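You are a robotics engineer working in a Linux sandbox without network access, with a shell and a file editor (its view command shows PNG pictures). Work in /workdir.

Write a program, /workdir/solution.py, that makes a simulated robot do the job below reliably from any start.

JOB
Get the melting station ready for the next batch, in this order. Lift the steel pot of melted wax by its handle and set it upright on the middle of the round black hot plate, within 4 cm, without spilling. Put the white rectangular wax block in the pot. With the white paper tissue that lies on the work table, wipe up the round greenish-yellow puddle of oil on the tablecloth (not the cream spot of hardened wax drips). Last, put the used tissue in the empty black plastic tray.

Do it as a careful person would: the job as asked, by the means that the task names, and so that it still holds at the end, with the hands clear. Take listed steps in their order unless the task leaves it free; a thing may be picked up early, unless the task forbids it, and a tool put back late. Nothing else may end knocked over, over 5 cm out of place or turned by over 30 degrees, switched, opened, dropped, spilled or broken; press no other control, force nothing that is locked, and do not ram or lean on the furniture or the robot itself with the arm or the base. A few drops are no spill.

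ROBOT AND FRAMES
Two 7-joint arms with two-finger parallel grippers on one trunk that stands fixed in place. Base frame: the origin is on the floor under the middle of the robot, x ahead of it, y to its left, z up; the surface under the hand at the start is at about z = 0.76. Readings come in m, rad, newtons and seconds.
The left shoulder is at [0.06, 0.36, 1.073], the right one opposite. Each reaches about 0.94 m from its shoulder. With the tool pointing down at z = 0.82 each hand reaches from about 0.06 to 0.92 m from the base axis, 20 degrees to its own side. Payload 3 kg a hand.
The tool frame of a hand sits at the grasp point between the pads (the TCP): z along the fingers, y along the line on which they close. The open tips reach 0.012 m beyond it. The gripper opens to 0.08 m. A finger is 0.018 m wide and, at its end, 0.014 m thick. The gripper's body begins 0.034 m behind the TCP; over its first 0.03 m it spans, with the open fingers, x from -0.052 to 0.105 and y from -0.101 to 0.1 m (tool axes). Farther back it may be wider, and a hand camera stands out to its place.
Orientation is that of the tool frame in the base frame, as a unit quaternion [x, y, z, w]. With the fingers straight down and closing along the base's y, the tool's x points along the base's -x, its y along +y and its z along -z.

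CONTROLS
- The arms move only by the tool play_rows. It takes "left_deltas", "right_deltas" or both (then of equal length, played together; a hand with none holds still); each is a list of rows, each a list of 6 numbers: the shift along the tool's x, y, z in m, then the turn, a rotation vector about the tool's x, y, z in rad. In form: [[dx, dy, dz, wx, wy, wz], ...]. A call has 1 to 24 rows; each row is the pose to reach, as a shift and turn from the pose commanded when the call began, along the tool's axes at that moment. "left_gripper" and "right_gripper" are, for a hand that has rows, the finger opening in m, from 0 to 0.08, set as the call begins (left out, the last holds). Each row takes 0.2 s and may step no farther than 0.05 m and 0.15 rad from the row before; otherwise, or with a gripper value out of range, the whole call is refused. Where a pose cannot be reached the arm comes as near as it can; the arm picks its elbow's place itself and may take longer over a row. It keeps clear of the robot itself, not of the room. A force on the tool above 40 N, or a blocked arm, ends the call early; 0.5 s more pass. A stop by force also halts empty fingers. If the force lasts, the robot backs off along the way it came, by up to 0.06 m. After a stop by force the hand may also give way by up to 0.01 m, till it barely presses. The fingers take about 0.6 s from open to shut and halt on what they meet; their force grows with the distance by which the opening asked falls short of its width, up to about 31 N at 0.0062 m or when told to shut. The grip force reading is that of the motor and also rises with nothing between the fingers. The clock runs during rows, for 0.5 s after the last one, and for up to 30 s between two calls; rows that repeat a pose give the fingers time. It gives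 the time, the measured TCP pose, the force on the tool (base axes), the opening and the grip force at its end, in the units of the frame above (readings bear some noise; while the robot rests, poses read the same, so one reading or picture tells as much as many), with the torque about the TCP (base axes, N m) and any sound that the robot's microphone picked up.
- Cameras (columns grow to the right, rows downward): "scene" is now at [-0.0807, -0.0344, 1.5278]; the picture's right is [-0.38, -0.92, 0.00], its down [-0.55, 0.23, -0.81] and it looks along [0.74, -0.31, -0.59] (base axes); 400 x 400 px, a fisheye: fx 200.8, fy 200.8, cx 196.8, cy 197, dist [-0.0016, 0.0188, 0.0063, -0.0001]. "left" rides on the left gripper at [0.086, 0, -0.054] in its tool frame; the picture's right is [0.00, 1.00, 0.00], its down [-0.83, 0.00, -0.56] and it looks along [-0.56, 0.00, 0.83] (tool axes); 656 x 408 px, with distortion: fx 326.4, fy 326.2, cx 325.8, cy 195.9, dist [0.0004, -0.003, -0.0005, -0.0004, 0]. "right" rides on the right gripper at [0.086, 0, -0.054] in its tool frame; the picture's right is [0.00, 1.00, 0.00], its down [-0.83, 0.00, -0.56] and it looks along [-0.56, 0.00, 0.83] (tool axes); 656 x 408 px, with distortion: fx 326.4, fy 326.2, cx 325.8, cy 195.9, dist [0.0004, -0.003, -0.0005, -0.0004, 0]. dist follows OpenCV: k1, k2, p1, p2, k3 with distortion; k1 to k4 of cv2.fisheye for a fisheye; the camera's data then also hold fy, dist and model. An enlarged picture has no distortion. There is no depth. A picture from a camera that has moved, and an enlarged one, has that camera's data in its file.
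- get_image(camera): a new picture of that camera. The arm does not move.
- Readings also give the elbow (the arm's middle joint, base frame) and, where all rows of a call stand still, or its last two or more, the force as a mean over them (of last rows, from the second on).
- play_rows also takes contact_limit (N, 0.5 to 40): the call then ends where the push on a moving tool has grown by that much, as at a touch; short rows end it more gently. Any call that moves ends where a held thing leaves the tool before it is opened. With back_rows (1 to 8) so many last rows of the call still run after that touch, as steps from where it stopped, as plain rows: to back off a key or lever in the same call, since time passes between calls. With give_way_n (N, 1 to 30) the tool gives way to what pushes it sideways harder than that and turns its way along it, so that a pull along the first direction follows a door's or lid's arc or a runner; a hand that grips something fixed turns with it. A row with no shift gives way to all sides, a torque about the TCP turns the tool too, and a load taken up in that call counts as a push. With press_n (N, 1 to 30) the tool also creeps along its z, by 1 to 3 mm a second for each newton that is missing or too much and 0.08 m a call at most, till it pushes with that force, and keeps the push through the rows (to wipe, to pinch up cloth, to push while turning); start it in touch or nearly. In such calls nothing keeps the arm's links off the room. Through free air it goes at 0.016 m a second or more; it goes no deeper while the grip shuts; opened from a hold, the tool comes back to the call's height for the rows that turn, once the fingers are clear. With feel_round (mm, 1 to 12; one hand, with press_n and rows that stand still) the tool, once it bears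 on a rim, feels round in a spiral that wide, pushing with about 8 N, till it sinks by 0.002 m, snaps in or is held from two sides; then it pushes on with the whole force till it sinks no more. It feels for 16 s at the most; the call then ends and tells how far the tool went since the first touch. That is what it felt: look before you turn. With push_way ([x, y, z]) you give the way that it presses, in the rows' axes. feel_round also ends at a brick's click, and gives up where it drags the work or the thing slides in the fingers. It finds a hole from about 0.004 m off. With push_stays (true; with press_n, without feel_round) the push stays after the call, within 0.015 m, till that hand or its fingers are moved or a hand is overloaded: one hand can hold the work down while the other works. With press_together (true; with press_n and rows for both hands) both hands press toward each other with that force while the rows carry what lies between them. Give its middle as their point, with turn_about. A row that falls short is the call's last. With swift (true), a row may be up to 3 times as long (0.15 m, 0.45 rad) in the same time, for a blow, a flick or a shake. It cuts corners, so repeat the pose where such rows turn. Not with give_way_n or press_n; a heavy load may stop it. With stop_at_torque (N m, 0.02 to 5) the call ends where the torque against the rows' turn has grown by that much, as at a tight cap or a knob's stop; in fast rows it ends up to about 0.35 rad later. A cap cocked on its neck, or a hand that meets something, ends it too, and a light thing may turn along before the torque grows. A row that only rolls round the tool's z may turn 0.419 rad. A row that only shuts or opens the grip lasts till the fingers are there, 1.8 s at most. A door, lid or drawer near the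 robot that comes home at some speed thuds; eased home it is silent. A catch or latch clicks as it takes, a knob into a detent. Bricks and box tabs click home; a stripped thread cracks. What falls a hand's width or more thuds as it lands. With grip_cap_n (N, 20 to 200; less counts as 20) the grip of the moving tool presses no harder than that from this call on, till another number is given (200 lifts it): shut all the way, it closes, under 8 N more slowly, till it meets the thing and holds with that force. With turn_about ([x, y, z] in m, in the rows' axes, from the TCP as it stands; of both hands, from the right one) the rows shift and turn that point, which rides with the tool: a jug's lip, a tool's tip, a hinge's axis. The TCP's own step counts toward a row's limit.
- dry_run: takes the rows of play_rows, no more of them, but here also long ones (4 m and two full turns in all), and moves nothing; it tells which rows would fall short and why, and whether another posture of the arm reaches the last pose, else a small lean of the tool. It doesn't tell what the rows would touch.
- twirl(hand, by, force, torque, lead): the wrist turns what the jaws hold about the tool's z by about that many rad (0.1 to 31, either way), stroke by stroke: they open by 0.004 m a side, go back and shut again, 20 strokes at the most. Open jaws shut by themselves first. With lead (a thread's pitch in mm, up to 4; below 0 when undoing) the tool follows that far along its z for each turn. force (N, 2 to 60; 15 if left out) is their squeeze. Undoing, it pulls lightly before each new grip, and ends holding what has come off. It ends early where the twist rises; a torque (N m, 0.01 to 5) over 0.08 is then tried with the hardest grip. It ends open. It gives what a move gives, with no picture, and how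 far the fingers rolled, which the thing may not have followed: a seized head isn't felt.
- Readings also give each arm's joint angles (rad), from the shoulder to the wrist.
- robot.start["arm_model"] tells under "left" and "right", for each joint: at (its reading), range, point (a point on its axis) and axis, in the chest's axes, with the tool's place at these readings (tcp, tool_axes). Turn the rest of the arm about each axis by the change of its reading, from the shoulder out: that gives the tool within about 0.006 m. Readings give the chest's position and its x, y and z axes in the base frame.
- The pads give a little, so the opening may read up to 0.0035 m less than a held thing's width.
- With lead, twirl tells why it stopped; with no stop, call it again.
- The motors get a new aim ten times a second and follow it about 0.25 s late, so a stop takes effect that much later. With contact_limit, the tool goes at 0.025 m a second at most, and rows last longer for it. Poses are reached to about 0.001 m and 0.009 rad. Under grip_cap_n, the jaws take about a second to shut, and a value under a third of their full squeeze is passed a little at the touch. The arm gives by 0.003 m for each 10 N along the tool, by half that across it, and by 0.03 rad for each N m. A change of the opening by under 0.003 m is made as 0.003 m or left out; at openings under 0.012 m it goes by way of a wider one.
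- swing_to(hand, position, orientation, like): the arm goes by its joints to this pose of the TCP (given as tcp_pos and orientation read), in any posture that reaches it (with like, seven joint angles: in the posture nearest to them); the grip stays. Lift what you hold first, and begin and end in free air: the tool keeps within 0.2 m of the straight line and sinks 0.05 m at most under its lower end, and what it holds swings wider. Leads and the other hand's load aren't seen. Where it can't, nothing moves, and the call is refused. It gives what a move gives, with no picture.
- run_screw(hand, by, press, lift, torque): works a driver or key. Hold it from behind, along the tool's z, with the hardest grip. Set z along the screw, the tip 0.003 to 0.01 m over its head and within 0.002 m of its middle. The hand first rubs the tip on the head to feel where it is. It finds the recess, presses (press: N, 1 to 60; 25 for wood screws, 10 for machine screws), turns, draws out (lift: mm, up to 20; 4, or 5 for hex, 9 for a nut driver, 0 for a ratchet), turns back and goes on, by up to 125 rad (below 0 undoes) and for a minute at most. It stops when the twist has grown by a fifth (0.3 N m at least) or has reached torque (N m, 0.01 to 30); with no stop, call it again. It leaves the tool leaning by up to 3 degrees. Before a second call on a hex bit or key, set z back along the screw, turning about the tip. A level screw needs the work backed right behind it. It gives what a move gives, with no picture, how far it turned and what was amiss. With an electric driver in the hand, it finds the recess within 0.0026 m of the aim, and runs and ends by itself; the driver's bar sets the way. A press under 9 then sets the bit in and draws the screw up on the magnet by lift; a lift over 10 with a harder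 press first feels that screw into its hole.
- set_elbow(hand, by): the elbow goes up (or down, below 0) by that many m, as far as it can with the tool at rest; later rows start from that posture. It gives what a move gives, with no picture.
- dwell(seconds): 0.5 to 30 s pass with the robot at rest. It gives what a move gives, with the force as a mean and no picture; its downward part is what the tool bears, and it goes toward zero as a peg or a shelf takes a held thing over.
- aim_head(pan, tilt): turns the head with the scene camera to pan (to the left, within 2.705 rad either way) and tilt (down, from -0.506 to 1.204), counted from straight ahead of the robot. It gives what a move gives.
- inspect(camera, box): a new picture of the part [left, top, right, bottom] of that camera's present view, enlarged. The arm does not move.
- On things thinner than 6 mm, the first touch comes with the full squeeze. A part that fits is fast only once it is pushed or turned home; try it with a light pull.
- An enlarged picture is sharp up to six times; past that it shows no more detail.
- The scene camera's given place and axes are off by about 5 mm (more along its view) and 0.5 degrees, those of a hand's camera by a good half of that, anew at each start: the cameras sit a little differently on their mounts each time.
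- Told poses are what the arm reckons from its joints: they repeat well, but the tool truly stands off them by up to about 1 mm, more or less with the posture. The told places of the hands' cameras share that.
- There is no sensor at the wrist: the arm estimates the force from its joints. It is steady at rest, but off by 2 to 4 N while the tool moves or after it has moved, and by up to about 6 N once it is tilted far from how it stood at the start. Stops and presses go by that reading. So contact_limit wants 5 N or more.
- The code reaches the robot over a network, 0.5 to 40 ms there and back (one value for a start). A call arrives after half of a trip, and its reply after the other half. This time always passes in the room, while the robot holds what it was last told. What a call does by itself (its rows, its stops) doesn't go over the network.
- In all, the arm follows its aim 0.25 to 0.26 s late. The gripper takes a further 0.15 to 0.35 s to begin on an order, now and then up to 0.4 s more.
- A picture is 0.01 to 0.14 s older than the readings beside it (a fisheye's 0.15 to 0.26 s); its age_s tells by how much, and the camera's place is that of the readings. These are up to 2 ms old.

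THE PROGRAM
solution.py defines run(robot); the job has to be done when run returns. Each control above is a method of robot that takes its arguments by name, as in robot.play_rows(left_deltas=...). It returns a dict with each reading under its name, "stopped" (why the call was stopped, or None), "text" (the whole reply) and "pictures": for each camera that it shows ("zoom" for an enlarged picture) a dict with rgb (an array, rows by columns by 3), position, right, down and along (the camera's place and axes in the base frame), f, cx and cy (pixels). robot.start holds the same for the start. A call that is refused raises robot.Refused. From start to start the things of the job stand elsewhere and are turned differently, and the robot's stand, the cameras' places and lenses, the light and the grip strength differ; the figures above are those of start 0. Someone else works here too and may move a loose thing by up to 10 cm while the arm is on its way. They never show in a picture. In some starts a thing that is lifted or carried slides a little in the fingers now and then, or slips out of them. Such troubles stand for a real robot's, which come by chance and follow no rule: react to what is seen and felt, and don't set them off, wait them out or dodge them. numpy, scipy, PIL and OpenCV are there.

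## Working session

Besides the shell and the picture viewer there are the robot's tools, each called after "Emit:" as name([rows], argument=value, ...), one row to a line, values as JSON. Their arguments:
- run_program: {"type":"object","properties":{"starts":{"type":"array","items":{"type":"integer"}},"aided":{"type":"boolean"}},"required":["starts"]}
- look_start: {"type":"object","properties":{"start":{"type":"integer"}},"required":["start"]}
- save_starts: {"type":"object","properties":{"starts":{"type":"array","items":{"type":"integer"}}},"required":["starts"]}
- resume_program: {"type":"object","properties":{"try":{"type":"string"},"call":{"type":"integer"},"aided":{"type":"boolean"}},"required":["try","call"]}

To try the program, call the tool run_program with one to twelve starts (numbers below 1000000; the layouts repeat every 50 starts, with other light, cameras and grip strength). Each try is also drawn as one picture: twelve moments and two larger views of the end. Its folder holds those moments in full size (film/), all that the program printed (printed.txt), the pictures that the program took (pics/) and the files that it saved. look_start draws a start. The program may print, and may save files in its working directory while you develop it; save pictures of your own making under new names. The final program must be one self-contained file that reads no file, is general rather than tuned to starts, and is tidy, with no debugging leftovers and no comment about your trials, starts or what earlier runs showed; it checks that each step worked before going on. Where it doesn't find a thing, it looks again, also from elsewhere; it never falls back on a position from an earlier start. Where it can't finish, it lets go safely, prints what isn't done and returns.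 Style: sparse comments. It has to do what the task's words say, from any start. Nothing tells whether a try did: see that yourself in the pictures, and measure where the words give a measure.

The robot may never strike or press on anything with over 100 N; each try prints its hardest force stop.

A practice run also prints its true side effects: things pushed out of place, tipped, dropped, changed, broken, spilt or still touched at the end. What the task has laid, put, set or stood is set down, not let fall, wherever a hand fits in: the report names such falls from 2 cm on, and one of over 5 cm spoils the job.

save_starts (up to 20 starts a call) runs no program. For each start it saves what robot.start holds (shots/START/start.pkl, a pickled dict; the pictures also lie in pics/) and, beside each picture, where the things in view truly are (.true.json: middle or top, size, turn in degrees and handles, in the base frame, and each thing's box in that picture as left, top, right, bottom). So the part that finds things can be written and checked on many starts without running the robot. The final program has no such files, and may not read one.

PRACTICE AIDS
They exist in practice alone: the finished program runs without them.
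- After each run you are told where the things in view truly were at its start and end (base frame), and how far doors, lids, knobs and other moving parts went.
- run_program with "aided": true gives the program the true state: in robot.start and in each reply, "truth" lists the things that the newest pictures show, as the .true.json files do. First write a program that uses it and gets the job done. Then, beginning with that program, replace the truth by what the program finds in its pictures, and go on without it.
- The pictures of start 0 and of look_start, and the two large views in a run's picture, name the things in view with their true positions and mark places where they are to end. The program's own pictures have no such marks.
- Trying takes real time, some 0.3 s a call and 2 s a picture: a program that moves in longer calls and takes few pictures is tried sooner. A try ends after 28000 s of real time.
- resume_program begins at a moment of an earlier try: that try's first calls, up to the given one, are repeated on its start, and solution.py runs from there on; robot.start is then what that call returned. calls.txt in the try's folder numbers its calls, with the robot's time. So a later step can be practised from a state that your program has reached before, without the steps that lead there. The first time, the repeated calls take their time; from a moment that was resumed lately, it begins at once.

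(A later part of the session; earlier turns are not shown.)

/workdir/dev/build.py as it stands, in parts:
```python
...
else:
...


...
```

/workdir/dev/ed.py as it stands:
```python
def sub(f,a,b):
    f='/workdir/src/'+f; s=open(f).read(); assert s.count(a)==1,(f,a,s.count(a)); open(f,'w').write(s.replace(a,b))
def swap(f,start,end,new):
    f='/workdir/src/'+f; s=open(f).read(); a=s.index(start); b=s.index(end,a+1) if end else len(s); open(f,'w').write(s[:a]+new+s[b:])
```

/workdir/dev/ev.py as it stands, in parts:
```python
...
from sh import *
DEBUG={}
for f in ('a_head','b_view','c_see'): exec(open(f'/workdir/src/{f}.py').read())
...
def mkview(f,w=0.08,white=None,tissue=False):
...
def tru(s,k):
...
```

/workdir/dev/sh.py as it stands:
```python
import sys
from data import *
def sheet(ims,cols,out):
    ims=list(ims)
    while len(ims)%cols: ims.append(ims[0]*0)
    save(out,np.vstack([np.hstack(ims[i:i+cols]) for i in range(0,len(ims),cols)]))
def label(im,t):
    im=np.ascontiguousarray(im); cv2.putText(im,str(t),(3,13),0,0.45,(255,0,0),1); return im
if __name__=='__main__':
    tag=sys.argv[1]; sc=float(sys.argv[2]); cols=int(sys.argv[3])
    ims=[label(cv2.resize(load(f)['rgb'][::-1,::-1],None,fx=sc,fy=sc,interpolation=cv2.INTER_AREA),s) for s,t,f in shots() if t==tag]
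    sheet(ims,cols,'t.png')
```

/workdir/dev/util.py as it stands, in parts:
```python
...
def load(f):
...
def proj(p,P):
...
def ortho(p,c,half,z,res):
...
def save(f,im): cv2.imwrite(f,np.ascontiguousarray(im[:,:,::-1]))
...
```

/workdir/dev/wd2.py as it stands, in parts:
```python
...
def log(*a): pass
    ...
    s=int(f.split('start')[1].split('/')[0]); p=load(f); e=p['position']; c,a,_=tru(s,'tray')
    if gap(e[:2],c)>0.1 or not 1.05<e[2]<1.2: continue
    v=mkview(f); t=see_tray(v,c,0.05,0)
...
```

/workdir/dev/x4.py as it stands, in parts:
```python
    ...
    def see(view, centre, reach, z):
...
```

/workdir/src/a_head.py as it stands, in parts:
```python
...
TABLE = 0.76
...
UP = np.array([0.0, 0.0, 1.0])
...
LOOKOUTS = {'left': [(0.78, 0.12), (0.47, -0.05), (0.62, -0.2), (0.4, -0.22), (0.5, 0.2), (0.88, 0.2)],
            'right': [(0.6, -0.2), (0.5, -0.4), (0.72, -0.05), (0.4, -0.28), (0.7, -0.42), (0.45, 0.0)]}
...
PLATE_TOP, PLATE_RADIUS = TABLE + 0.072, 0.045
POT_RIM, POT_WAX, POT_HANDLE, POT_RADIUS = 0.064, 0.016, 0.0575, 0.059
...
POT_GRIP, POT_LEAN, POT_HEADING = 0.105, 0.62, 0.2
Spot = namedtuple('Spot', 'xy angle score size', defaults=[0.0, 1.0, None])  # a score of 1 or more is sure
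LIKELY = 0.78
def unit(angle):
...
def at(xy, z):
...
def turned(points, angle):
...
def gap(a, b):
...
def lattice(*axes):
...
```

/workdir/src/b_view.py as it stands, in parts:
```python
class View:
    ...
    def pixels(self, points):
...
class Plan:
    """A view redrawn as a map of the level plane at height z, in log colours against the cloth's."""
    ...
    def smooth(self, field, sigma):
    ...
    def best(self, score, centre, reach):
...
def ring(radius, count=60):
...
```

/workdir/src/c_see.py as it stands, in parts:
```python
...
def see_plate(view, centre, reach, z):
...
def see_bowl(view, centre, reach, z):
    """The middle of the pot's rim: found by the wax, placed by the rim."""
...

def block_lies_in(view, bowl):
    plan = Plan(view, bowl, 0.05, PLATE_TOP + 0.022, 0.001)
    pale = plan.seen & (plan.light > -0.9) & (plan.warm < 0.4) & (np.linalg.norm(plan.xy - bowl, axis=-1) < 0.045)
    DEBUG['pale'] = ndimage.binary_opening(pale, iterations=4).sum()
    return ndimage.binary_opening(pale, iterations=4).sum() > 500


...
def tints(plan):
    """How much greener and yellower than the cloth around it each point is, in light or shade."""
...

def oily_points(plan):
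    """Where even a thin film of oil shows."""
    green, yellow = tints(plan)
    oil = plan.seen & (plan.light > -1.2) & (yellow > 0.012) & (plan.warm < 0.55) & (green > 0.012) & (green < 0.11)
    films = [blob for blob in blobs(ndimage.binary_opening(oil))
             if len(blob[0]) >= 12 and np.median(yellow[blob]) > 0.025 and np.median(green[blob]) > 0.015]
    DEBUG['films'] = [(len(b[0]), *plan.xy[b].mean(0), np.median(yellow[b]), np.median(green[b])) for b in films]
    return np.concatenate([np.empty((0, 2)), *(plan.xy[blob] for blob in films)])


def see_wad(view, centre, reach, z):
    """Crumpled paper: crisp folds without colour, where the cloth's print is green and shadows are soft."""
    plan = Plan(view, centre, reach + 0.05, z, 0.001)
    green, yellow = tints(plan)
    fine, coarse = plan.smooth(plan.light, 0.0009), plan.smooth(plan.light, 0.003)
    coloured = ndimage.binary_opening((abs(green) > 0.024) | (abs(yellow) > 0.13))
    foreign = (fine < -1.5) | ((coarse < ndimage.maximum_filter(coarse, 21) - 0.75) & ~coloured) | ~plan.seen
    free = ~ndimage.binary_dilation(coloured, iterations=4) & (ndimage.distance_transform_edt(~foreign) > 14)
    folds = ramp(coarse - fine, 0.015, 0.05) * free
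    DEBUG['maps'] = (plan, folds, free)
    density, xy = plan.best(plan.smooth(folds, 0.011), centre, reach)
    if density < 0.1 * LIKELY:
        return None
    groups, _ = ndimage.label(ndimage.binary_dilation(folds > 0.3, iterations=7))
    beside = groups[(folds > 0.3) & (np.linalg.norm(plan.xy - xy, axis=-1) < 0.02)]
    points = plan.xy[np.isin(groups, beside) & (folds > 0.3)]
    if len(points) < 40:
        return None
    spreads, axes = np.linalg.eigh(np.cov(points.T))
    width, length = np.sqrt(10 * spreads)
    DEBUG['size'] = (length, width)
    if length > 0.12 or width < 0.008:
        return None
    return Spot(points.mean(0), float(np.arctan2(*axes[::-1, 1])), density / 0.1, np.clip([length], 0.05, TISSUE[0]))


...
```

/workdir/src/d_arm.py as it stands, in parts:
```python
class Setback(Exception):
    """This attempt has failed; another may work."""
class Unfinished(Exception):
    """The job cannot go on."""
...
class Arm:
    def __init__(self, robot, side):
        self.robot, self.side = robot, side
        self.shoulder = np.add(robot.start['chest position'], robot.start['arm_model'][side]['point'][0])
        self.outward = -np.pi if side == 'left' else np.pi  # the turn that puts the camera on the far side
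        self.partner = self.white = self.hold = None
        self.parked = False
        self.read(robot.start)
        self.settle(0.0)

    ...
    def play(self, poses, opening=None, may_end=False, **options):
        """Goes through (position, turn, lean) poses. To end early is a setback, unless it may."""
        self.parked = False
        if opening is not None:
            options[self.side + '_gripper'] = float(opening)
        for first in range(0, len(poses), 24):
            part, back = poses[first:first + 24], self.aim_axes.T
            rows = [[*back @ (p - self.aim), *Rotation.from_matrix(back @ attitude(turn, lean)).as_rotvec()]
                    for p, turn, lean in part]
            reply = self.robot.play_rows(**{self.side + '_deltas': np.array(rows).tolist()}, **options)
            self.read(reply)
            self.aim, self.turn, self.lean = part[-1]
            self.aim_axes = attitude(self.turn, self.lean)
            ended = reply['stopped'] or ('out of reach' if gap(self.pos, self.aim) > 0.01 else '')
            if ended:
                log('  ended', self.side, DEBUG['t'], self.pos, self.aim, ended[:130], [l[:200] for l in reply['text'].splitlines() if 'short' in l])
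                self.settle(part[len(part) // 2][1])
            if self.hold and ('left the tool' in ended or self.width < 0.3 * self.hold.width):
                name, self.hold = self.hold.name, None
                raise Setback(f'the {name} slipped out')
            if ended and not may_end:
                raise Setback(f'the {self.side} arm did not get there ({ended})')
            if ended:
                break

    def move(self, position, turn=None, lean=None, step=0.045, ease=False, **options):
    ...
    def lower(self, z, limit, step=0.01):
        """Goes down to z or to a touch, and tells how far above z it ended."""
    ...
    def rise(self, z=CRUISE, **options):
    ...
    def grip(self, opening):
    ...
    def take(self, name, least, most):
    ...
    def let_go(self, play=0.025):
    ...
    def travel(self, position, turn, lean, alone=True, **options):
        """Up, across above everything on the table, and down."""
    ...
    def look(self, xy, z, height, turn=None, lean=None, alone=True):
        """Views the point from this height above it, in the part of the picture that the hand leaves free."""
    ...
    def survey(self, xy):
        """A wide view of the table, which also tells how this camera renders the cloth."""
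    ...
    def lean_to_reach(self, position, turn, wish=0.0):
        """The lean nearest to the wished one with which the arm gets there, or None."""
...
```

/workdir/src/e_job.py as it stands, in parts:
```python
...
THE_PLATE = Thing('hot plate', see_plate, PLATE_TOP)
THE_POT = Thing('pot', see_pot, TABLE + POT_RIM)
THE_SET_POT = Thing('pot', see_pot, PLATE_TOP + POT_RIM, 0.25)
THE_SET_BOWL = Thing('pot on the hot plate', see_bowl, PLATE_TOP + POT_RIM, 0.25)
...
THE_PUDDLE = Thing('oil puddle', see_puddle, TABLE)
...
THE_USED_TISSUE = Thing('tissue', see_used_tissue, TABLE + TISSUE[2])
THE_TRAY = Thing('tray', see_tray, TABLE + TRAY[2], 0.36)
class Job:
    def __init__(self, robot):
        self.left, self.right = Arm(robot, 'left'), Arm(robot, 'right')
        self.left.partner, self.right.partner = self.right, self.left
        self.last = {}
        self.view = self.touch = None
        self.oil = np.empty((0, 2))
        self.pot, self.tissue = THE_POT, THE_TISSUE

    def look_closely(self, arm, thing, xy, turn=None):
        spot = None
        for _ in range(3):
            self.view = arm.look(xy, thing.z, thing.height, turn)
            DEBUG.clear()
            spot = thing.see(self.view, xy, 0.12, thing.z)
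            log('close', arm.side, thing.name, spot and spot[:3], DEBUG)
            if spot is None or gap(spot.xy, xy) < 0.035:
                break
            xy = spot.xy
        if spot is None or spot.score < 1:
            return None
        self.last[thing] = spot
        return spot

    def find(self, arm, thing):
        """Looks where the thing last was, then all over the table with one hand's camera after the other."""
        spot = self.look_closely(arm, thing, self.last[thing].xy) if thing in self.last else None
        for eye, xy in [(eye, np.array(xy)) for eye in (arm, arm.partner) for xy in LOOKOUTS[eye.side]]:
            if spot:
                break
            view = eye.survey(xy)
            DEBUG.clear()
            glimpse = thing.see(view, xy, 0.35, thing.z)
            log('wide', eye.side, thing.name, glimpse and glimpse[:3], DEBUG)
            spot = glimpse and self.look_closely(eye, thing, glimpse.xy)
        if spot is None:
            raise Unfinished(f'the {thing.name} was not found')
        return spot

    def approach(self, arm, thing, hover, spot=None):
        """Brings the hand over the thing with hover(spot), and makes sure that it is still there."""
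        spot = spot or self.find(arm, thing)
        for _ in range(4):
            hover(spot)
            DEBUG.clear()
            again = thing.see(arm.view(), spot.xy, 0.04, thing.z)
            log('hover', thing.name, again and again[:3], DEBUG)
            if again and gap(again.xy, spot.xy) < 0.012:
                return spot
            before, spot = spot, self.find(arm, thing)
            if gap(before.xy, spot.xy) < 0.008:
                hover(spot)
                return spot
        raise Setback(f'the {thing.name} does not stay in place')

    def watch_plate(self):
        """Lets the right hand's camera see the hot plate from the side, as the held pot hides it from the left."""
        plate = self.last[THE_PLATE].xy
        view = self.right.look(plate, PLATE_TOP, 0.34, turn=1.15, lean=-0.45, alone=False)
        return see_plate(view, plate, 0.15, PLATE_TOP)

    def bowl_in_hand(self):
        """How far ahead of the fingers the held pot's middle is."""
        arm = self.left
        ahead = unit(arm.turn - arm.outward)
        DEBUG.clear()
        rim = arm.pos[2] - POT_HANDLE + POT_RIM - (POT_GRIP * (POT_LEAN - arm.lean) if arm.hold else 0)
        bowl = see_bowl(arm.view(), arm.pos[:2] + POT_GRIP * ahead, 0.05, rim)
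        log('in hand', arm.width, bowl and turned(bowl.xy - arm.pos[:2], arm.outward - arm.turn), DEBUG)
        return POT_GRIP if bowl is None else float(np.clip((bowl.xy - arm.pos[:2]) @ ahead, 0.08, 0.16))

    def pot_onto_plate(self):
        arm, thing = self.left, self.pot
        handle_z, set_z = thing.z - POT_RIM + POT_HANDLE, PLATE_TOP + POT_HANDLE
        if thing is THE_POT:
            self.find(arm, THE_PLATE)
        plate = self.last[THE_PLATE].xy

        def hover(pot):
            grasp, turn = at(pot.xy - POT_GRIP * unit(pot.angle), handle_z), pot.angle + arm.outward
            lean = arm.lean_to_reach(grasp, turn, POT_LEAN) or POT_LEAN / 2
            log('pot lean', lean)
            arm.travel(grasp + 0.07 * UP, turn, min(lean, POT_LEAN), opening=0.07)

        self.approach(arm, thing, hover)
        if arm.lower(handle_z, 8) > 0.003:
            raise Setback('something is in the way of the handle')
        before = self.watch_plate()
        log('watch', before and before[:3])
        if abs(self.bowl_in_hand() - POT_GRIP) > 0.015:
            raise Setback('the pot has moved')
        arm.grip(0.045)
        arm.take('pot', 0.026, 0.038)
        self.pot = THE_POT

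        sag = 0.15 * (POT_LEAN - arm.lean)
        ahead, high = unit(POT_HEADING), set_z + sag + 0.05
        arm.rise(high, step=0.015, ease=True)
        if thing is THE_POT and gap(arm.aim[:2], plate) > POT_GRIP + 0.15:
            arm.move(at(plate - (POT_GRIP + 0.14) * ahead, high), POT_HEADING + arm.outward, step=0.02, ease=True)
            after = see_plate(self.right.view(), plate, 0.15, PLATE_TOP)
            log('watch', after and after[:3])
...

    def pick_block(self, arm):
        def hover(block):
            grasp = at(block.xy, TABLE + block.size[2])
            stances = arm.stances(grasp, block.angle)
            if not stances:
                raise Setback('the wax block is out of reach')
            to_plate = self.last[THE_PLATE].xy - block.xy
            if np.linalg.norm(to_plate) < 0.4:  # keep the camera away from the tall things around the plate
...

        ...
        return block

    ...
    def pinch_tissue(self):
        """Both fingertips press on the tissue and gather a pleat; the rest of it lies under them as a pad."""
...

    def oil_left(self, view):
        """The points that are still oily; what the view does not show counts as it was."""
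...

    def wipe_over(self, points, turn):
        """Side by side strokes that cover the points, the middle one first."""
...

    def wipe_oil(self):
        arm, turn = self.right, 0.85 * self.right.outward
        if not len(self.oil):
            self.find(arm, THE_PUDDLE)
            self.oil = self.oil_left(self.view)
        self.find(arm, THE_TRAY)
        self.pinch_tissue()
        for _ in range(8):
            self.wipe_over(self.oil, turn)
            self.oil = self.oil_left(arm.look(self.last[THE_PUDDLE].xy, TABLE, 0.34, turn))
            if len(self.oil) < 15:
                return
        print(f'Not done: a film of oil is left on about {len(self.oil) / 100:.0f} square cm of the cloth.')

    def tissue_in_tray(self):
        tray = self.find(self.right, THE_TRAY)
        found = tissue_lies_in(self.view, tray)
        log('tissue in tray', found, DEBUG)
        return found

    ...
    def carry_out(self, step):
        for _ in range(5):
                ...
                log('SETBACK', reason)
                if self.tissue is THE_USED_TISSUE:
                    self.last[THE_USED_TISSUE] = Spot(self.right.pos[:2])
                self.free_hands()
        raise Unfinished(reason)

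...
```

View /workdir/dev/t.png

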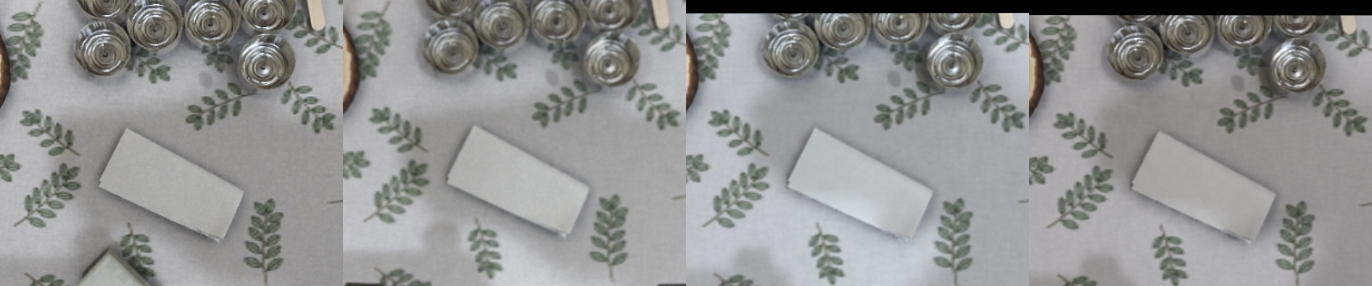

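```bash
cd /workdir/dev; python - <<'E'
from ed import *
sub('c_see.py','''    foreign = (fine < -1.5) | ((coarse < ndimage.maximum_filter(coarse, 21) - 0.75) & ~coloured) | ~plan.seen
    free = ~ndimage.binary_dilation(coloured, iterations=4) & (ndimage.distance_transform_edt(~foreign) > 14)
''','''    dark = plan.smooth(plan.light, 0.002)
    dark = (ndimage.grey_closing(dark, 45) - dark) * ~ndimage.binary_dilation(coloured, iterations=2)
    edge = (coarse < ndimage.maximum_filter(coarse, 21) - 0.75) & ~coloured
    foreign = edge | (fine < -1.5) | (plan.smooth(dark, 0.012) > 0.2) | ~plan.seen  # such as the tray or steel tins
    free = ~ndimage.binary_dilation(coloured, iterations=4) & (ndimage.distance_transform_edt(~foreign) > 16)
''')
sub('c_see.py','''    density, xy = plan.best(plan.smooth(folds, 0.011), centre, reach)
    if density < 0.1 * LIKELY:
        return None
''','''    nearness = 1 / (1 + ((plan.xy - centre) ** 2).sum(-1) / 0.1 ** 2)
    density, xy = plan.best(plan.smooth(folds, 0.011) * nearness, centre, reach)
    if density < 0.09 * LIKELY:
        return None
''')
sub('c_see.py','density / 0.1,','density / 0.09,')
sub('c_see.py','''def oily_points(plan):
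    """Where even a thin film of oil shows."""
    green, yellow = tints(plan)
    oil = plan.seen & (plan.light > -1.2) & (yellow > 0.012) & (plan.warm < 0.55) & (green > 0.012) & (green < 0.11)
''','''def oily_points(plan, centre, reach):
    """Where even a thin film of oil shows."""
    green, yellow = tints(plan)
    oil = plan.seen & (plan.light > -1.2) & (yellow > 0.012) & (plan.warm < 0.55) & (green > 0.012) & (green < 0.11)
    oil &= np.linalg.norm(plan.xy - centre, axis=-1) < reach
''')
sub('c_see.py','''def block_lies_in(view, bowl):''','''def hot_plate_stayed(before, after, plate):
    """Whether two views from one place show the same on the near side of the hot plate's body."""
    toward = np.arctan2(*(before.eye[:2] - plate)[::-1])
    angle, z = np.moveaxis(lattice(toward + np.linspace(-1.2, 1.2, 90), np.linspace(TABLE, PLATE_TOP - 0.02, 40)), -1, 0)
    wall = at(plate + 0.07 * np.stack([np.cos(angle), np.sin(angle)], -1), z)
    details = []
    for view in (before, after):
        light = np.log(view.rgb.mean(-1) + 20)
        detail = ndimage.gaussian_filter(light, 1.2) - ndimage.gaussian_filter(light, 5)
        details.append(cv2.remap(detail, before.pixels(wall).astype(np.float32), None, cv2.INTER_LINEAR).ravel())
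    log('stayed', np.corrcoef(*details)[0, 1])
    return not np.corrcoef(*details)[0, 1] < 0.4


def block_lies_in(view, bowl):''')
sub('c_see.py','iterations=4).sum() > 500','iterations=4).sum() > 400')

swap('e_job.py','    def find(self','    def approach','''    def leads(self, arm, thing):
        """Places worth a close look, each with an arm: where the thing last was, then what wider views suggest."""
        if thing in self.last:
            yield arm, self.last[thing].xy
        if thing is THE_USED_TISSUE:
            yield from ((arm, xy) for xy in self.last[thing].xy + np.concatenate([ring(0.06, 4), ring(0.13, 7)]))
            return
        for eye in (arm, arm.partner):
            for xy in np.array(LOOKOUTS[eye.side]):
                DEBUG.clear()
                glimpse = thing.see(eye.survey(xy), xy, 0.35, thing.z)
                log('wide', eye.side, thing.name, glimpse and glimpse[:3], DEBUG)
                if glimpse:
                    yield eye, glimpse.xy

    def find(self, arm, thing):
        for eye, xy in self.leads(arm, thing):
            spot = self.look_closely(eye, thing, xy)
            if spot:
                return spot
        raise Unfinished(f'the {thing.name} was not found')

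''')
sub('e_job.py','def look_closely(self, arm, thing, xy, turn=None):','def look_closely(self, arm, thing, xy):')
sub('e_job.py','arm.look(xy, thing.z, thing.height, turn)','arm.look(xy, thing.z, thing.height)')
swap('e_job.py','    def watch_plate','    def pick_block','''    def bowl_in_hand(self):
        """How far the pot's middle is ahead of the left fingers, and to their side."""
        arm = self.left
        heading = arm.turn - arm.outward
        rim = arm.pos[2] - POT_HANDLE + POT_RIM - (POT_GRIP * (POT_LEAN - arm.lean) if arm.hold else 0)
        DEBUG.clear()
        bowl = see_bowl(arm.view(), arm.pos[:2] + POT_GRIP * unit(heading), 0.05, rim)
        log('in hand', arm.width, bowl and turned(bowl.xy - arm.pos[:2], -heading), DEBUG)
        return np.array([POT_GRIP, 0.0]) if bowl is None else turned(bowl.xy - arm.pos[:2], -heading)

    def pot_onto_plate(self):
        arm, thing = self.left, self.pot
        handle_z, set_z = thing.z - POT_RIM + POT_HANDLE, PLATE_TOP + POT_HANDLE
        if thing is THE_POT:
            self.find(arm, THE_PLATE)
        plate = self.last[THE_PLATE].xy

        def hover(pot):
            grasp, turn = at(pot.xy - POT_GRIP * unit(pot.angle), handle_z), pot.angle + arm.outward
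            lean = arm.lean_to_reach(grasp, turn, POT_LEAN) or POT_LEAN / 2
            log('pot lean', lean)
            arm.travel(grasp + 0.07 * UP, turn, min(lean, POT_LEAN), opening=0.07)

        self.approach(arm, thing, hover)
        if arm.lower(handle_z, 8) > 0.003:
            raise Setback('the hand does not get down to the handle')
        # The held pot will hide the hot plate from the left hand, so the right hand watches it from the side.
        side_view = self.right.look(plate, PLATE_TOP, 0.34, turn=1.15, lean=-0.45, alone=False)
        seen = see_plate(side_view, plate, 0.15, PLATE_TOP)
        log('watch', seen and seen[:3])
        if thing is THE_POT and seen and gap(seen.xy, plate) > 0.03:
            raise Setback('the hot plate has moved')
        if gap(self.bowl_in_hand(), [POT_GRIP, 0.0]) > 0.015:
            raise Setback('the pot has moved')
        arm.grip(0.045)
        arm.take('pot', 0.026, 0.038)
        self.pot = THE_POT

        ahead, low = unit(POT_HEADING), set_z + 0.012 + 0.15 * (POT_LEAN - arm.lean)  # with less lean the pot sags
        arm.rise(low + 0.038, step=0.015, ease=True)
        if thing is THE_POT:
            arm.move(at(plate - (POT_GRIP + 0.14) * ahead, arm.aim[2]), POT_HEADING + arm.outward, step=0.02, ease=True)
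        arm.move(at(plate - POT_GRIP * ahead, arm.aim[2]), POT_HEADING + arm.outward, step=0.02, ease=True)
        arm.move(at(plate - turned(self.bowl_in_hand(), POT_HEADING), low), step=0.01, ease=True)
        if not hot_plate_stayed(side_view, self.right.view(), plate):
            raise Setback('the hot plate has moved')
        if arm.lower(set_z - 0.001, 10, step=0.003) > 0.01:
            raise Setback('something is in the way on the hot plate')
        arm.let_go()

        bowl = self.look_closely(arm, THE_SET_BOWL, plate)
        if bowl is None or gap(bowl.xy, plate) > 0.022:
            if bowl and gap(bowl.xy, plate) < 0.06:
                self.pot, self.last[THE_SET_POT] = THE_SET_POT, bowl
            raise Setback('the pot is not on the middle of the hot plate')

''')
swap('e_job.py','    def oil_left','    def wipe_over','''    def oil_left(self, view, reach):
        """The points that are still oily; what the view does not show counts as it was."""
        puddle = self.last[THE_PUDDLE].xy
        plan = Plan(view, puddle, 0.09, TABLE, 0.001)
        unseen = self.oil[plan.take(plan.seen.astype(float), self.oil) < 0.5]
        log('oil', len(oily_points(plan, puddle, reach)), DEBUG['films'], len(unseen))
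        return np.concatenate([unseen, oily_points(plan, puddle, reach)])

''')
swap('e_job.py','    def wipe_oil','    def tissue_in_tray','''    def wipe_oil(self):
        arm, turn = self.right, 0.85 * self.right.outward
        if not len(self.oil):
            self.find(arm, THE_PUDDLE)
            self.oil = self.oil_left(self.view, 0.05)
        self.find(arm, THE_TRAY)
        self.pinch_tissue()
        for _ in range(8):
            self.wipe_over(self.oil, turn)
            self.wipes += 1
            left = self.oil_left(arm.look(self.last[THE_PUDDLE].xy + 0.015 * unit(turn), TABLE, 0.34, turn), 0.08)
            if self.wipes == 1:  # a film hardly shows on the cloth's print, so all of the place is wiped twice
                left = np.concatenate([left, self.oil])
            if len(left) < 15:
                return
            self.oil = left
        print(f'Not done: a film of oil is left on about {len(self.oil) / 100:.0f} square cm of the cloth.')

''')
sub('e_job.py',"self.oil = np.empty((0, 2))\n","self.oil, self.wipes = np.empty((0, 2)), 0\n")
sub('e_job.py','''                if self.tissue is THE_USED_TISSUE:
                    self.last[THE_USED_TISSUE] = Spot(self.right.pos[:2])
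''','''                if self.right.lost_at is not None and self.tissue is THE_USED_TISSUE:
                    self.last[THE_USED_TISSUE] = Spot(self.right.lost_at)
                self.right.lost_at = None
''')
sub('d_arm.py','self.partner = self.white = self.hold = None','self.partner = self.white = self.hold = self.lost_at = None')
sub('d_arm.py','name, self.hold = self.hold.name, None','name, self.hold, self.lost_at = self.hold.name, None, self.pos[:2]')
E
sed -i "s/^DEBUG={}/DEBUG={}\ndef log(*a): pass/" ev.py; sed -i 's/gap(e\[:2\],c)>0.1 or not 1.05<e\[2\]<1.2/gap(e[:2],c)>0.2 or not 1.05<e[2]<1.2/' wd2.py; sed -i "s/DEBUG\['maps'\] = (plan, folds, free)/DEBUG['size'] = 0/" ../src/c_see.py; python wd2.py | awk '$3!="1.22" && $3!="0.9"'; python - <<'E'
from ev import *
import ev
ev.log=lambda *a: print(round(a[1],2),end=' ')
for s in (100,101,103,104,106,107,109):
    fs=[f for f in sorted(glob.glob(f'/workdir/runs/019_start{s}/pics/*_right.png'))][1:3]
    a,b=mkview(fs[0]),mkview(fs[1]); c=tru(s,'plate')[0]; hot_plate_stayed(a,b,c)
    for sh in ((0,8),(0,20),(10,0),(15,15)):
        b2=mkview(fs[1]); b2.rgb=np.roll(b2.rgb,sh,(0,1)); hot_plate_stayed(a,b2,c)
    print()
E
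```

```text
104 042 1.05 0.23 (array([-1., -9.]), 2.73, 1.02) [0.071 0.055]
104 079 1.05 0.1 (array([ 1., -1.]), 3.19, 0.75) [0.042 0.026]
104 116 1.05 0.08 (array([-3., -4.]), 2.1, 2.59) [0.043 0.024]
107 037 1.05 0.2 (array([ -5., -10.]), 2.36, 0.61) [0.079 0.038]
107 071 1.05 0.1 (array([-3.,  7.]), 1.43, 2.85) [0.046 0.038]
107 107 1.05 0.04 (array([-7.,  3.]), 1.39, 0.53) [0.034 0.02 ]
111 037 1.05 0.22 (array([-0., -9.]), 2.48, 0.98) [0.073 0.053]
111 071 1.05 0.11 (array([2., 5.]), 2.75, 3.1) [0.042 0.035]
111 107 1.05 0.04 (array([-4.,  0.]), 1.37, 0.28) [0.043 0.02 ]
false
tray
52 [(334, '018/62/183'), (134, '018/71/193'), (607, '018/71/202'), (3023, '018/74/193'), (3029, '018/74/199'), (476, '021/104/169'), (308, '021/107/136'), (384, '021/111/129')]
0.92 0.19 0.04 -0.3 -0.05 
0.53 0.2 0.11 -0.36 -0.1 
0.91 0.23 0.04 -0.18 -0.04 
0.93 0.21 0.04 -0.22 -0.02 
0.92 0.25 0.03 -0.13 0.03 
0.91 0.21 0.04 -0.21 -0.06 
0.91 0.18 0.02 -0.21 -0.06 
```

```bash
cd /workdir/dev; python - <<'E'
from ed import *
sub('c_see.py','before.pixels(wall)','view.pixels(wall)')
E
python - <<'E'
from ev import *
import ev
ev.log=lambda *a: print(round(a[1],2),end=' ')
for r in ('019_start101','018_start71','018_start74','018_start62'):
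    s=int(r.split('start')[1])
    fs=[f for f in sorted(glob.glob(f'/workdir/runs/{r}/pics/*_right.png'))][1:3]
    a,b=mkview(fs[0]),mkview(fs[1]); c=tru(s,'plate')[0]; hot_plate_stayed(a,b,c); print(a.eye,b.eye,a.axes[2]-b.axes[2])
    if s==101: save('t.png',np.hstack([v.rgb[::-1,::-1][150:400,150:500] for v in (a,b)]).astype(np.uint8))
E
```

```text
0.61 [ 0.6994 -0.1943  1.1722] [ 0.6996 -0.1945  1.1717] [ 0.0014 -0.0018 -0.0018]
0.91 [ 0.6985 -0.2399  1.1732] [ 0.6985 -0.2407  1.1728] [ 0.0012 -0.0018 -0.002 ]
0.86 [ 0.6956 -0.1421  1.1727] [ 0.6961 -0.1426  1.1725] [0.e+00 1.e-04 1.e-04]
0.91 [ 0.6011 -0.2498  1.1731] [ 0.6015 -0.2497  1.1729] [2.e-04 1.e-04 3.e-04]
```

View /workdir/dev/t.png

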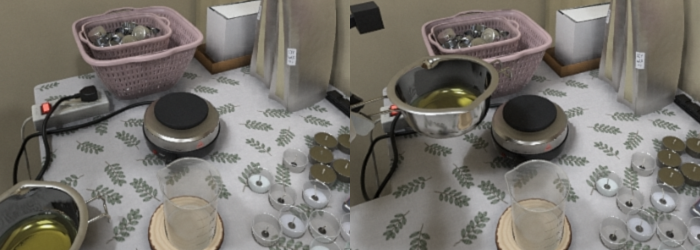

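```bash
cd /workdir; sed -i 's/return not np.corrcoef(\*details)\[0, 1\] < 0.4/return not np.corrcoef(*details)[0, 1] < 0.33/' src/c_see.py; python dev/build.py
```

```text
938 lines
```

Emit:
run_program(starts=[105,108,109,102,106])

```text
start 105: the program ran to its end; ended at 196 s after 109 calls; force stops 0; side effects: none; picture: runs/022_start105/film.png
truly, at the start (base frame, m): melting pot middle [0.53, 0.14, 0.792], turned -90.0 degrees; hot plate top [0.83, 0.26, 0.832], turned -90.0 degrees; wax block middle [0.374, -0.042, 0.769], turned -76.0 degrees; paper tissue middle [0.681, -0.063, 0.767], its own corners [[0.685, -0.014, 0.766], [0.681, -0.014, 0.766], [0.681, -0.014, 0.767], [0.685, -0.014, 0.767]], 29% lying open; black plastic tray middle [0.429, -0.385, 0.772], turned -108.0 degrees; fringed coaster middle [0.718, -0.284, 0.762], turned -90.0 degrees; power strip switch middle [0.619, 0.413, 0.79], turned to 12.0 degrees (shut -12.0, open 12.0); wicked tealight tin middle [0.767, -0.131, 0.77], turned 4.0 degrees; hot plate plug middle [0.7, 0.413, 0.79], turned -90.0 degrees; hot plate cord middle [0.638, 0.357, 0.749]; power strip middle [0.663, 0.413, 0.774], turned -90.0 degrees; empty tealight tin middle [0.775, 0.456, 0.868], turned -93.0 degrees; glass votive candle middle [0.839, -0.28, 0.786], turned -84.0 degrees; empty tealight tin middle [0.763, 0.452, 0.847], turned -74.0 degrees; glass votive candle middle [0.831, -0.332, 0.786], turned -48.0 degrees; empty tealight tin middle [0.801, 0.445, 0.872], turned -80.0 degrees
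truly, at the end (base frame, m): melting pot middle [0.781, 0.253, 0.864], turned -79.0 degrees; hot plate top [0.83, 0.26, 0.832], turned -90.0 degrees; wax block middle [0.825, 0.258, 0.845], turned 174.0 degrees; paper tissue middle [0.425, -0.381, 0.767], its own corners [[0.439, -0.381, 0.765], [0.442, -0.387, 0.764], [0.418, -0.374, 0.764], [0.426, -0.351, 0.767]], 10% lying open; black plastic tray middle [0.429, -0.385, 0.772], turned -108.0 degrees; hot plate plug middle [0.7, 0.413, 0.79], turned -90.0 degrees; power strip middle [0.663, 0.413, 0.774], turned -90.0 degrees; hot plate cord middle [0.638, 0.357, 0.749]; empty tealight tin middle [0.775, 0.456, 0.868], turned -93.0 degrees; empty tealight tin middle [0.763, 0.452, 0.847], turned -74.0 degrees; empty tealight tin middle [0.753, 0.472, 0.84], turned -91.0 degrees; empty tealight tin middle [0.75, 0.496, 0.855], turned -90.0 degrees; empty tealight tin middle [0.749, 0.528, 0.87], turned -107.0 degrees; empty tealight tin middle [0.801, 0.445, 0.872], turned -80.0 degrees; empty tealight tin middle [0.786, 0.502, 0.86], turned 172.0 degrees; empty tealight tin middle [0.755, 0.518, 0.84], turned -80.0 degrees
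truly, parts that move: power strip switch turns from -12 (shut) to 12 (open) degrees: 12 at the start, 12 to 12 on the way, 12 at the end; heat dial turns from 0 (shut) to 180 (open) degrees: 0 at the start, 0 to 0 on the way, 0 at the end

start 108: the program ran to its end; ended at 194 s after 114 calls; force stops 0; side effects: none; picture: runs/022_start108/film.png
truly, at the start (base frame, m): melting pot middle [0.48, 0.04, 0.792], turned -90.0 degrees; hot plate top [0.78, 0.16, 0.832], turned -90.0 degrees; wax block middle [0.296, 0.043, 0.769], turned 83.0 degrees; paper tissue middle [0.631, -0.163, 0.767], its own corners [[0.635, -0.114, 0.766], [0.631, -0.114, 0.766], [0.631, -0.114, 0.767], [0.635, -0.114, 0.767]], 29% lying open; black plastic tray middle [0.351, -0.354, 0.772], turned 6.0 degrees; fringed coaster middle [0.668, -0.384, 0.762], turned -90.0 degrees; wicked tealight tin middle [0.717, -0.231, 0.77], turned 4.0 degrees; plastic beaker middle [0.718, -0.005, 0.816], turned -132.0 degrees; power strip switch middle [0.569, 0.313, 0.79], turned to 12.0 degrees (shut -12.0, open 12.0); empty tealight tin middle [0.725, 0.356, 0.868], turned -93.0 degrees; empty tealight tin middle [0.751, 0.345, 0.872], turned -80.0 degrees; hot plate plug middle [0.65, 0.313, 0.79], turned -90.0 degrees; heat dial middle [0.736, 0.1, 0.782], turned to 0.0 degrees (shut 0.0, open 180.0); empty tealight tin middle [0.713, 0.352, 0.847], turned -74.0 degrees; wicked tealight tin middle [0.756, -0.231, 0.77], turned 17.0 degrees; hot plate cord middle [0.588, 0.257, 0.749]
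truly, at the end (base frame, m): melting pot middle [0.733, 0.153, 0.864], turned -80.0 degrees; hot plate top [0.78, 0.16, 0.832], turned -90.0 degrees; wax block middle [0.778, 0.16, 0.845], turned -4.0 degrees; paper tissue middle [0.357, -0.343, 0.767], its own corners [[0.363, -0.357, 0.764], [0.367, -0.354, 0.764], [0.367, -0.333, 0.764], [0.38, -0.328, 0.764]], 9% lying open; black plastic tray middle [0.351, -0.354, 0.772], turned 6.0 degrees; empty tealight tin middle [0.699, 0.428, 0.87], turned -107.0 degrees; power strip switch middle [0.569, 0.313, 0.79], turned to 12.0 degrees (shut -12.0, open 12.0); empty tealight tin middle [0.725, 0.356, 0.868], turned -93.0 degrees; empty tealight tin middle [0.7, 0.396, 0.855], turned -90.0 degrees; empty tealight tin middle [0.713, 0.352, 0.847], turned -74.0 degrees; empty tealight tin middle [0.703, 0.372, 0.84], turned -91.0 degrees; empty tealight tin middle [0.751, 0.345, 0.872], turned -80.0 degrees; hot plate plug middle [0.65, 0.313, 0.79], turned -90.0 degrees; empty tealight tin middle [0.718, 0.433, 0.857], turned -103.0 degrees; empty tealight tin middle [0.736, 0.402, 0.86], turned 172.0 degrees; empty tealight tin middle [0.705, 0.418, 0.84], turned -80.0 degrees
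truly, parts that move: power strip switch turns from -12 (shut) to 12 (open) degrees: 12 at the start, 12 to 12 on the way, 12 at the end; heat dial turns from 0 (shut) to 180 (open) degrees: 0 at the start, 0 to 0 on the way, 0 at the end

start 109: the program ran to its end; ended at 198 s after 110 calls; force stops 0; side effects: none; picture: runs/022_start109/film.png
truly, at the start (base frame, m): melting pot middle [0.53, 0.09, 0.792], turned -90.0 degrees; hot plate top [0.83, 0.21, 0.832], turned -90.0 degrees; wax block middle [0.573, -0.024, 0.769], turned -93.0 degrees; paper tissue middle [0.681, -0.114, 0.767], its own corners [[0.685, -0.064, 0.766], [0.681, -0.064, 0.766], [0.681, -0.064, 0.767], [0.685, -0.065, 0.767]], 29% lying open; black plastic tray middle [0.396, -0.292, 0.772], turned -133.0 degrees; power strip switch middle [0.619, 0.362, 0.79], turned to 12.0 degrees (shut -12.0, open 12.0); hot plate cord middle [0.638, 0.307, 0.749]; power strip middle [0.663, 0.363, 0.774], turned -90.0 degrees; fringed coaster middle [0.718, -0.334, 0.762], turned -90.0 degrees; hot plate plug middle [0.7, 0.363, 0.79], turned -90.0 degrees; wicked tealight tin middle [0.767, -0.181, 0.77], turned 4.0 degrees; empty tealight tin middle [0.775, 0.406, 0.868], turned -93.0 degrees; empty tealight tin middle [0.801, 0.395, 0.872], turned -80.0 degrees; empty tealight tin middle [0.749, 0.478, 0.87], turned -107.0 degrees; glass votive candle middle [0.839, -0.33, 0.786], turned -84.0 degrees; wicked tealight tin middle [0.806, -0.181, 0.77], turned 17.0 degrees
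truly, at the end (base frame, m): melting pot middle [0.784, 0.2, 0.864], turned -78.0 degrees; hot plate top [0.83, 0.21, 0.832], turned -90.0 degrees; wax block middle [0.833, 0.206, 0.845], turned 174.0 degrees; paper tissue middle [0.396, -0.29, 0.766], its own corners [[0.427, -0.304, 0.764], [0.412, -0.292, 0.764], [0.392, -0.27, 0.764], [0.407, -0.261, 0.764]], 12% lying open; black plastic tray middle [0.396, -0.292, 0.772], turned -133.0 degrees; power strip switch middle [0.619, 0.362, 0.79], turned to 12.0 degrees (shut -12.0, open 12.0); hot plate plug middle [0.7, 0.363, 0.79], turned -90.0 degrees; empty tealight tin middle [0.775, 0.406, 0.868], turned -93.0 degrees; empty tealight tin middle [0.749, 0.478, 0.87], turned -107.0 degrees; power strip middle [0.663, 0.363, 0.774], turned -90.0 degrees; empty tealight tin middle [0.763, 0.402, 0.847], turned -74.0 degrees; empty tealight tin middle [0.75, 0.446, 0.855], turned -90.0 degrees; empty tealight tin middle [0.753, 0.422, 0.84], turned -91.0 degrees; empty tealight tin middle [0.801, 0.395, 0.872], turned -80.0 degrees; hot plate cord middle [0.638, 0.307, 0.749]; empty tealight tin middle [0.755, 0.468, 0.84], turned -80.0 degrees
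truly, parts that move: power strip switch turns from -12 (shut) to 12 (open) degrees: 12 at the start, 12 to 12 on the way, 12 at the end; heat dial turns from 0 (shut) to 180 (open) degrees: 0 at the start, 0 to 0 on the way, 0 at the end

start 102: the program ran to its end; ended at 188 s after 103 calls; force stops 0; side effects: none; picture: runs/022_start102/film.png
truly, at the start (base frame, m): melting pot middle [0.499, 0.173, 0.792], turned -99.0 degrees; hot plate top [0.83, 0.26, 0.832], turned -90.0 degrees; wax block middle [0.607, -0.028, 0.769], turned -134.0 degrees; paper tissue middle [0.681, -0.064, 0.767], its own corners [[0.685, -0.014, 0.766], [0.681, -0.014, 0.766], [0.681, -0.014, 0.767], [0.685, -0.015, 0.767]], 29% lying open; black plastic tray middle [0.47, -0.224, 0.772], turned 158.0 degrees; fringed coaster middle [0.718, -0.284, 0.762], turned -90.0 degrees; wicked tealight tin middle [0.767, -0.131, 0.77], turned 4.0 degrees; power strip switch middle [0.619, 0.412, 0.79], turned to 12.0 degrees (shut -12.0, open 12.0); glass votive candle middle [0.839, -0.28, 0.786], turned -84.0 degrees; glass votive candle middle [0.831, -0.332, 0.786], turned -48.0 degrees; glass votive candle middle [0.824, -0.385, 0.786], turned -56.0 degrees; hot plate plug middle [0.7, 0.413, 0.79], turned -90.0 degrees; wicked tealight tin middle [0.806, -0.131, 0.77], turned 17.0 degrees; hot plate cord middle [0.638, 0.357, 0.749]; empty tealight tin middle [0.775, 0.456, 0.868], turned -93.0 degrees; power strip middle [0.663, 0.413, 0.774], turned -90.0 degrees
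truly, at the end (base frame, m): melting pot middle [0.783, 0.256, 0.864], turned -80.0 degrees; hot plate top [0.83, 0.26, 0.832], turned -90.0 degrees; wax block middle [0.83, 0.262, 0.845], turned 176.0 degrees; paper tissue middle [0.476, -0.217, 0.767], its own corners [[0.481, -0.231, 0.764], [0.477, -0.231, 0.764], [0.491, -0.213, 0.764], [0.499, -0.219, 0.764]], 9% lying open; black plastic tray middle [0.47, -0.224, 0.772], turned 158.0 degrees; power strip switch middle [0.619, 0.412, 0.79], turned to 12.0 degrees (shut -12.0, open 12.0); hot plate plug middle [0.7, 0.413, 0.79], turned -90.0 degrees; power strip middle [0.663, 0.413, 0.774], turned -90.0 degrees; hot plate cord middle [0.638, 0.357, 0.749]; empty tealight tin middle [0.775, 0.456, 0.868], turned -93.0 degrees; empty tealight tin middle [0.763, 0.452, 0.847], turned -74.0 degrees; empty tealight tin middle [0.753, 0.472, 0.84], turned -91.0 degrees; empty tealight tin middle [0.75, 0.496, 0.855], turned -90.0 degrees; empty tealight tin middle [0.749, 0.528, 0.87], turned -107.0 degrees; empty tealight tin middle [0.801, 0.445, 0.872], turned -80.0 degrees; empty tealight tin middle [0.786, 0.502, 0.86], turned 172.0 degrees
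truly, parts that move: power strip switch turns from -12 (shut) to 12 (open) degrees: 12 at the start, 12 to 12 on the way, 12 at the end; heat dial turns from 0 (shut) to 180 (open) degrees: 0 at the start, 0 to 0 on the way, 0 at the end

start 106: the program ran to its end; ended at 213 s after 119 calls; force stops 0; side effects: none; picture: runs/022_start106/film.png
truly, at the start (base frame, m): melting pot middle [0.48, 0.14, 0.792], turned -90.0 degrees; hot plate top [0.78, 0.26, 0.832], turned -90.0 degrees; wax block middle [0.332, -0.018, 0.769], turned -48.0 degrees; paper tissue middle [0.631, -0.064, 0.767], its own corners [[0.635, -0.014, 0.766], [0.631, -0.014, 0.766], [0.631, -0.014, 0.767], [0.635, -0.015, 0.767]], 29% lying open; black plastic tray middle [0.469, -0.352, 0.772], turned 39.0 degrees; plastic beaker middle [0.718, 0.095, 0.816], turned -132.0 degrees; power strip switch middle [0.569, 0.412, 0.79], turned to 12.0 degrees (shut -12.0, open 12.0); heat dial middle [0.736, 0.199, 0.782], turned to 0.0 degrees (shut 0.0, open 180.0); hot plate cord middle [0.588, 0.357, 0.749]; hot plate plug middle [0.65, 0.413, 0.79], turned -90.0 degrees; wood slice coaster middle [0.714, 0.099, 0.765], turned -50.0 degrees; power strip middle [0.613, 0.413, 0.774], turned -90.0 degrees; hot plate middle [0.78, 0.26, 0.796], turned -90.0 degrees; fringed coaster middle [0.668, -0.284, 0.762], turned -90.0 degrees; empty tealight tin middle [0.713, 0.452, 0.847], turned -74.0 degrees; empty tealight tin middle [0.725, 0.456, 0.868], turned -93.0 degrees
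truly, at the end (base frame, m): melting pot middle [0.735, 0.253, 0.864], turned -79.0 degrees; hot plate top [0.78, 0.26, 0.832], turned -90.0 degrees; wax block middle [0.785, 0.258, 0.845], turned 175.0 degrees; paper tissue middle [0.469, -0.357, 0.767], its own corners [[0.475, -0.373, 0.764], [0.474, -0.361, 0.765], [0.472, -0.357, 0.765], [0.475, -0.35, 0.767]], 7% lying open; black plastic tray middle [0.469, -0.352, 0.772], turned 39.0 degrees; power strip switch middle [0.569, 0.412, 0.79], turned to 12.0 degrees (shut -12.0, open 12.0); empty tealight tin middle [0.725, 0.456, 0.868], turned -93.0 degrees; hot plate plug middle [0.65, 0.413, 0.79], turned -90.0 degrees; empty tealight tin middle [0.713, 0.452, 0.847], turned -74.0 degrees; empty tealight tin middle [0.751, 0.445, 0.872], turned -80.0 degrees; power strip middle [0.613, 0.413, 0.774], turned -90.0 degrees; empty tealight tin middle [0.703, 0.472, 0.84], turned -91.0 degrees; empty tealight tin middle [0.7, 0.496, 0.855], turned -90.0 degrees; empty tealight tin middle [0.699, 0.528, 0.87], turned -107.0 degrees; hot plate cord middle [0.588, 0.357, 0.749]; empty tealight tin middle [0.779, 0.465, 0.878], turned -76.0 degrees
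truly, parts that move: power strip switch turns from -12 (shut) to 12 (open) degrees: 12 at the start, 12 to 12 on the way, 12 at the end; heat dial turns from 0 (shut) to 180 (open) degrees: 0 at the start, 0 to 0 on the way, 0 at the end
```

```bash
cd /workdir; cat > dev/lg.sh <<'E'
for r in "$@"; do echo "== $r $(cat /workdir/runs/$r/printed.txt | cut -c1-200)"; grep -E 'None|SETBACK|ended|watch|in hand|pot lean|stayed|^lay|take|^oil|tray there|in pot|in tray' /workdir/runs/$r/log.txt | sed -E 's/\{.*(pale=[0-9]+|wad=[0-9]+)\}/\1/; s/\{.*\}//; s/\(\([^)]*\) [-0-9.]+ ([0-9.]+)\)/s=\1/; s/^(oil [0-9]+) .* ([0-9]+)$/\1 u\2/; s/^lay \(.*\) [-0-9.]+/lay/; s/ +ended (left|right) ([0-9.]+) \([^)]*\) \([^)]*\) (stopped in row [0-9]+ \([a-z ]*\): )?/end \2 /' | cut -c1-48 | tr '\n' ';'; echo; done
E
bash dev/lg.sh $(cd runs; ls -d 022*); cat > dev/fin.py <<'E'
from ev import *
# per run: puddle before, last look at the cloth, pot, tray
ims=[]
for r in sorted(glob.glob('/workdir/runs/'+sys.argv[1]+'*')):
    s=int(r.split('start')[1]); c=tru(s,'puddle')[0]; pl=tru(s,'plate')[0]
    pics=[(f,load(f)) for f in sorted(glob.glob(r+'/pics/*.png')) if '/000_' not in f]
    def aimed(p,xy,z,tol):
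        uv=proj(p,[*xy,z]); return abs(uv[0]-326)<tol*2 and 40<uv[1]<200 and p['along'][2]<-0.8
    oil=[p for f,p in pics if 'right' in f and aimed(p,c,0.76,25) and 1.0<p['position'][2]<1.13]
    pot=[p for f,p in pics if 'left' in f and aimed(p,pl,0.89,25) and 1.1<p['position'][2]<1.17]
    last=pics[-1][1]; uv=last['position']; tr=hit(last,326,153,0.784)
    col=[ortho(oil[-1],c,(0.07,0.07),0.76,0.0007),ortho(pot[-1],pl,(0.07,0.07),0.86,0.0007),ortho(last,tr,(0.105,0.105),0.77,0.00105)]
    col=[cv2.resize(x,(180,180),interpolation=cv2.INTER_AREA) for x in col]
    col[0]=np.clip((col[0]-np.median(col[0]))*1.5+170,0,255).astype(np.uint8)
    ims.append(label(np.vstack(col),s))
sheet(ims,len(ims),'t.png')
E
cd dev; python fin.py 022
```

```text
== 022_start102 
pot lean 0.5;watch s=0.9927;in hand 0.0699 (0.1066 -0.0025) ;take pot 0.0322 33.;in hand 0.0322 (0.1071 -0.003) ;stayed 0.9517;take wax block 0.0354 72.4;lay 0.;block in pot True pale=1755;oil 2212 u0;end 117.3 the force on the tool changed by as mu;take tissue 0.0026 120.7;oil 980 u0;oil 0 u0;tray there 4406 1.;tissue in tray True wad=802;
== 022_start105 
pot lean 0.62;watch s=1.0025;in hand 0.07 (0.1039 -0.0021) ;take pot 0.0323 29.7;in hand 0.0323 (0.1043 -0.0018) ;stayed 0.9392;wide left wax block None ;take wax block 0.0354 74.6;lay 0.;block in pot True pale=1709;oil 2149 u0;wide right tray None ;end 125.7 the force on the tool changed by as mu;take tissue 0.0027 129.1;oil 1179 u0;oil 0 u0;tray there 4730 0.9987;tissue in tray True wad=864;
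== 022_start106 
pot lean 0.62;watch s=0.853;in hand 0.07 (0.1028 -0.0001) ;take pot 0.0325 30.8;in hand 0.0318 (0.1091 -0.0002) ;stayed 0.9497;wide left wax block None ;take wax block 0.0353 78.8;lay 0.;block in pot True pale=1744;oil 2091 u0;wide right tray None ;end 130.1 the force on the tool changed by as mu;take tissue 0.0018 133.4;oil 1881 u0;oil 598 u0;oil 0 u0;tray there 4203 1.;tissue in tray True wad=630;
== 022_start108 
pot lean 0.62;watch s=0.8705;in hand 0.0699 (0.1061 -0.0014) ;take pot 0.0318 28.3;in hand 0.0318 (0.106 -0.0015) ;stayed 0.9287;wide left wax block None ;take wax block 0.0352 71.2;lay 0.;block in pot True pale=1771;oil 2290 u0;wide right tray None ;end 117.7 the force on the tool changed by as mu;take tissue 0.0026 120.5;oil 980 u0;oil 146 u0;oil 0 u0;tray there 4751 0.996;tissue in tray True wad=1164;
== 022_start109 
pot lean 0.62;watch s=0.8779;in hand 0.0699 (0.1043 0.0005) ;take pot 0.0322 29.2;in hand 0.0322 (0.105 0.0011) ;stayed 0.9389;wide left wax block None ;take wax block 0.0354 73.2;lay 0.;block in pot True pale=1703;oil 3290 u0;end 115.9 the force on the tool changed by as mu;take tissue 0.0022 119.1;oil 105 u0;oil 0 u0;tray there 4369 0.9966;tissue in tray True wad=304;
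```

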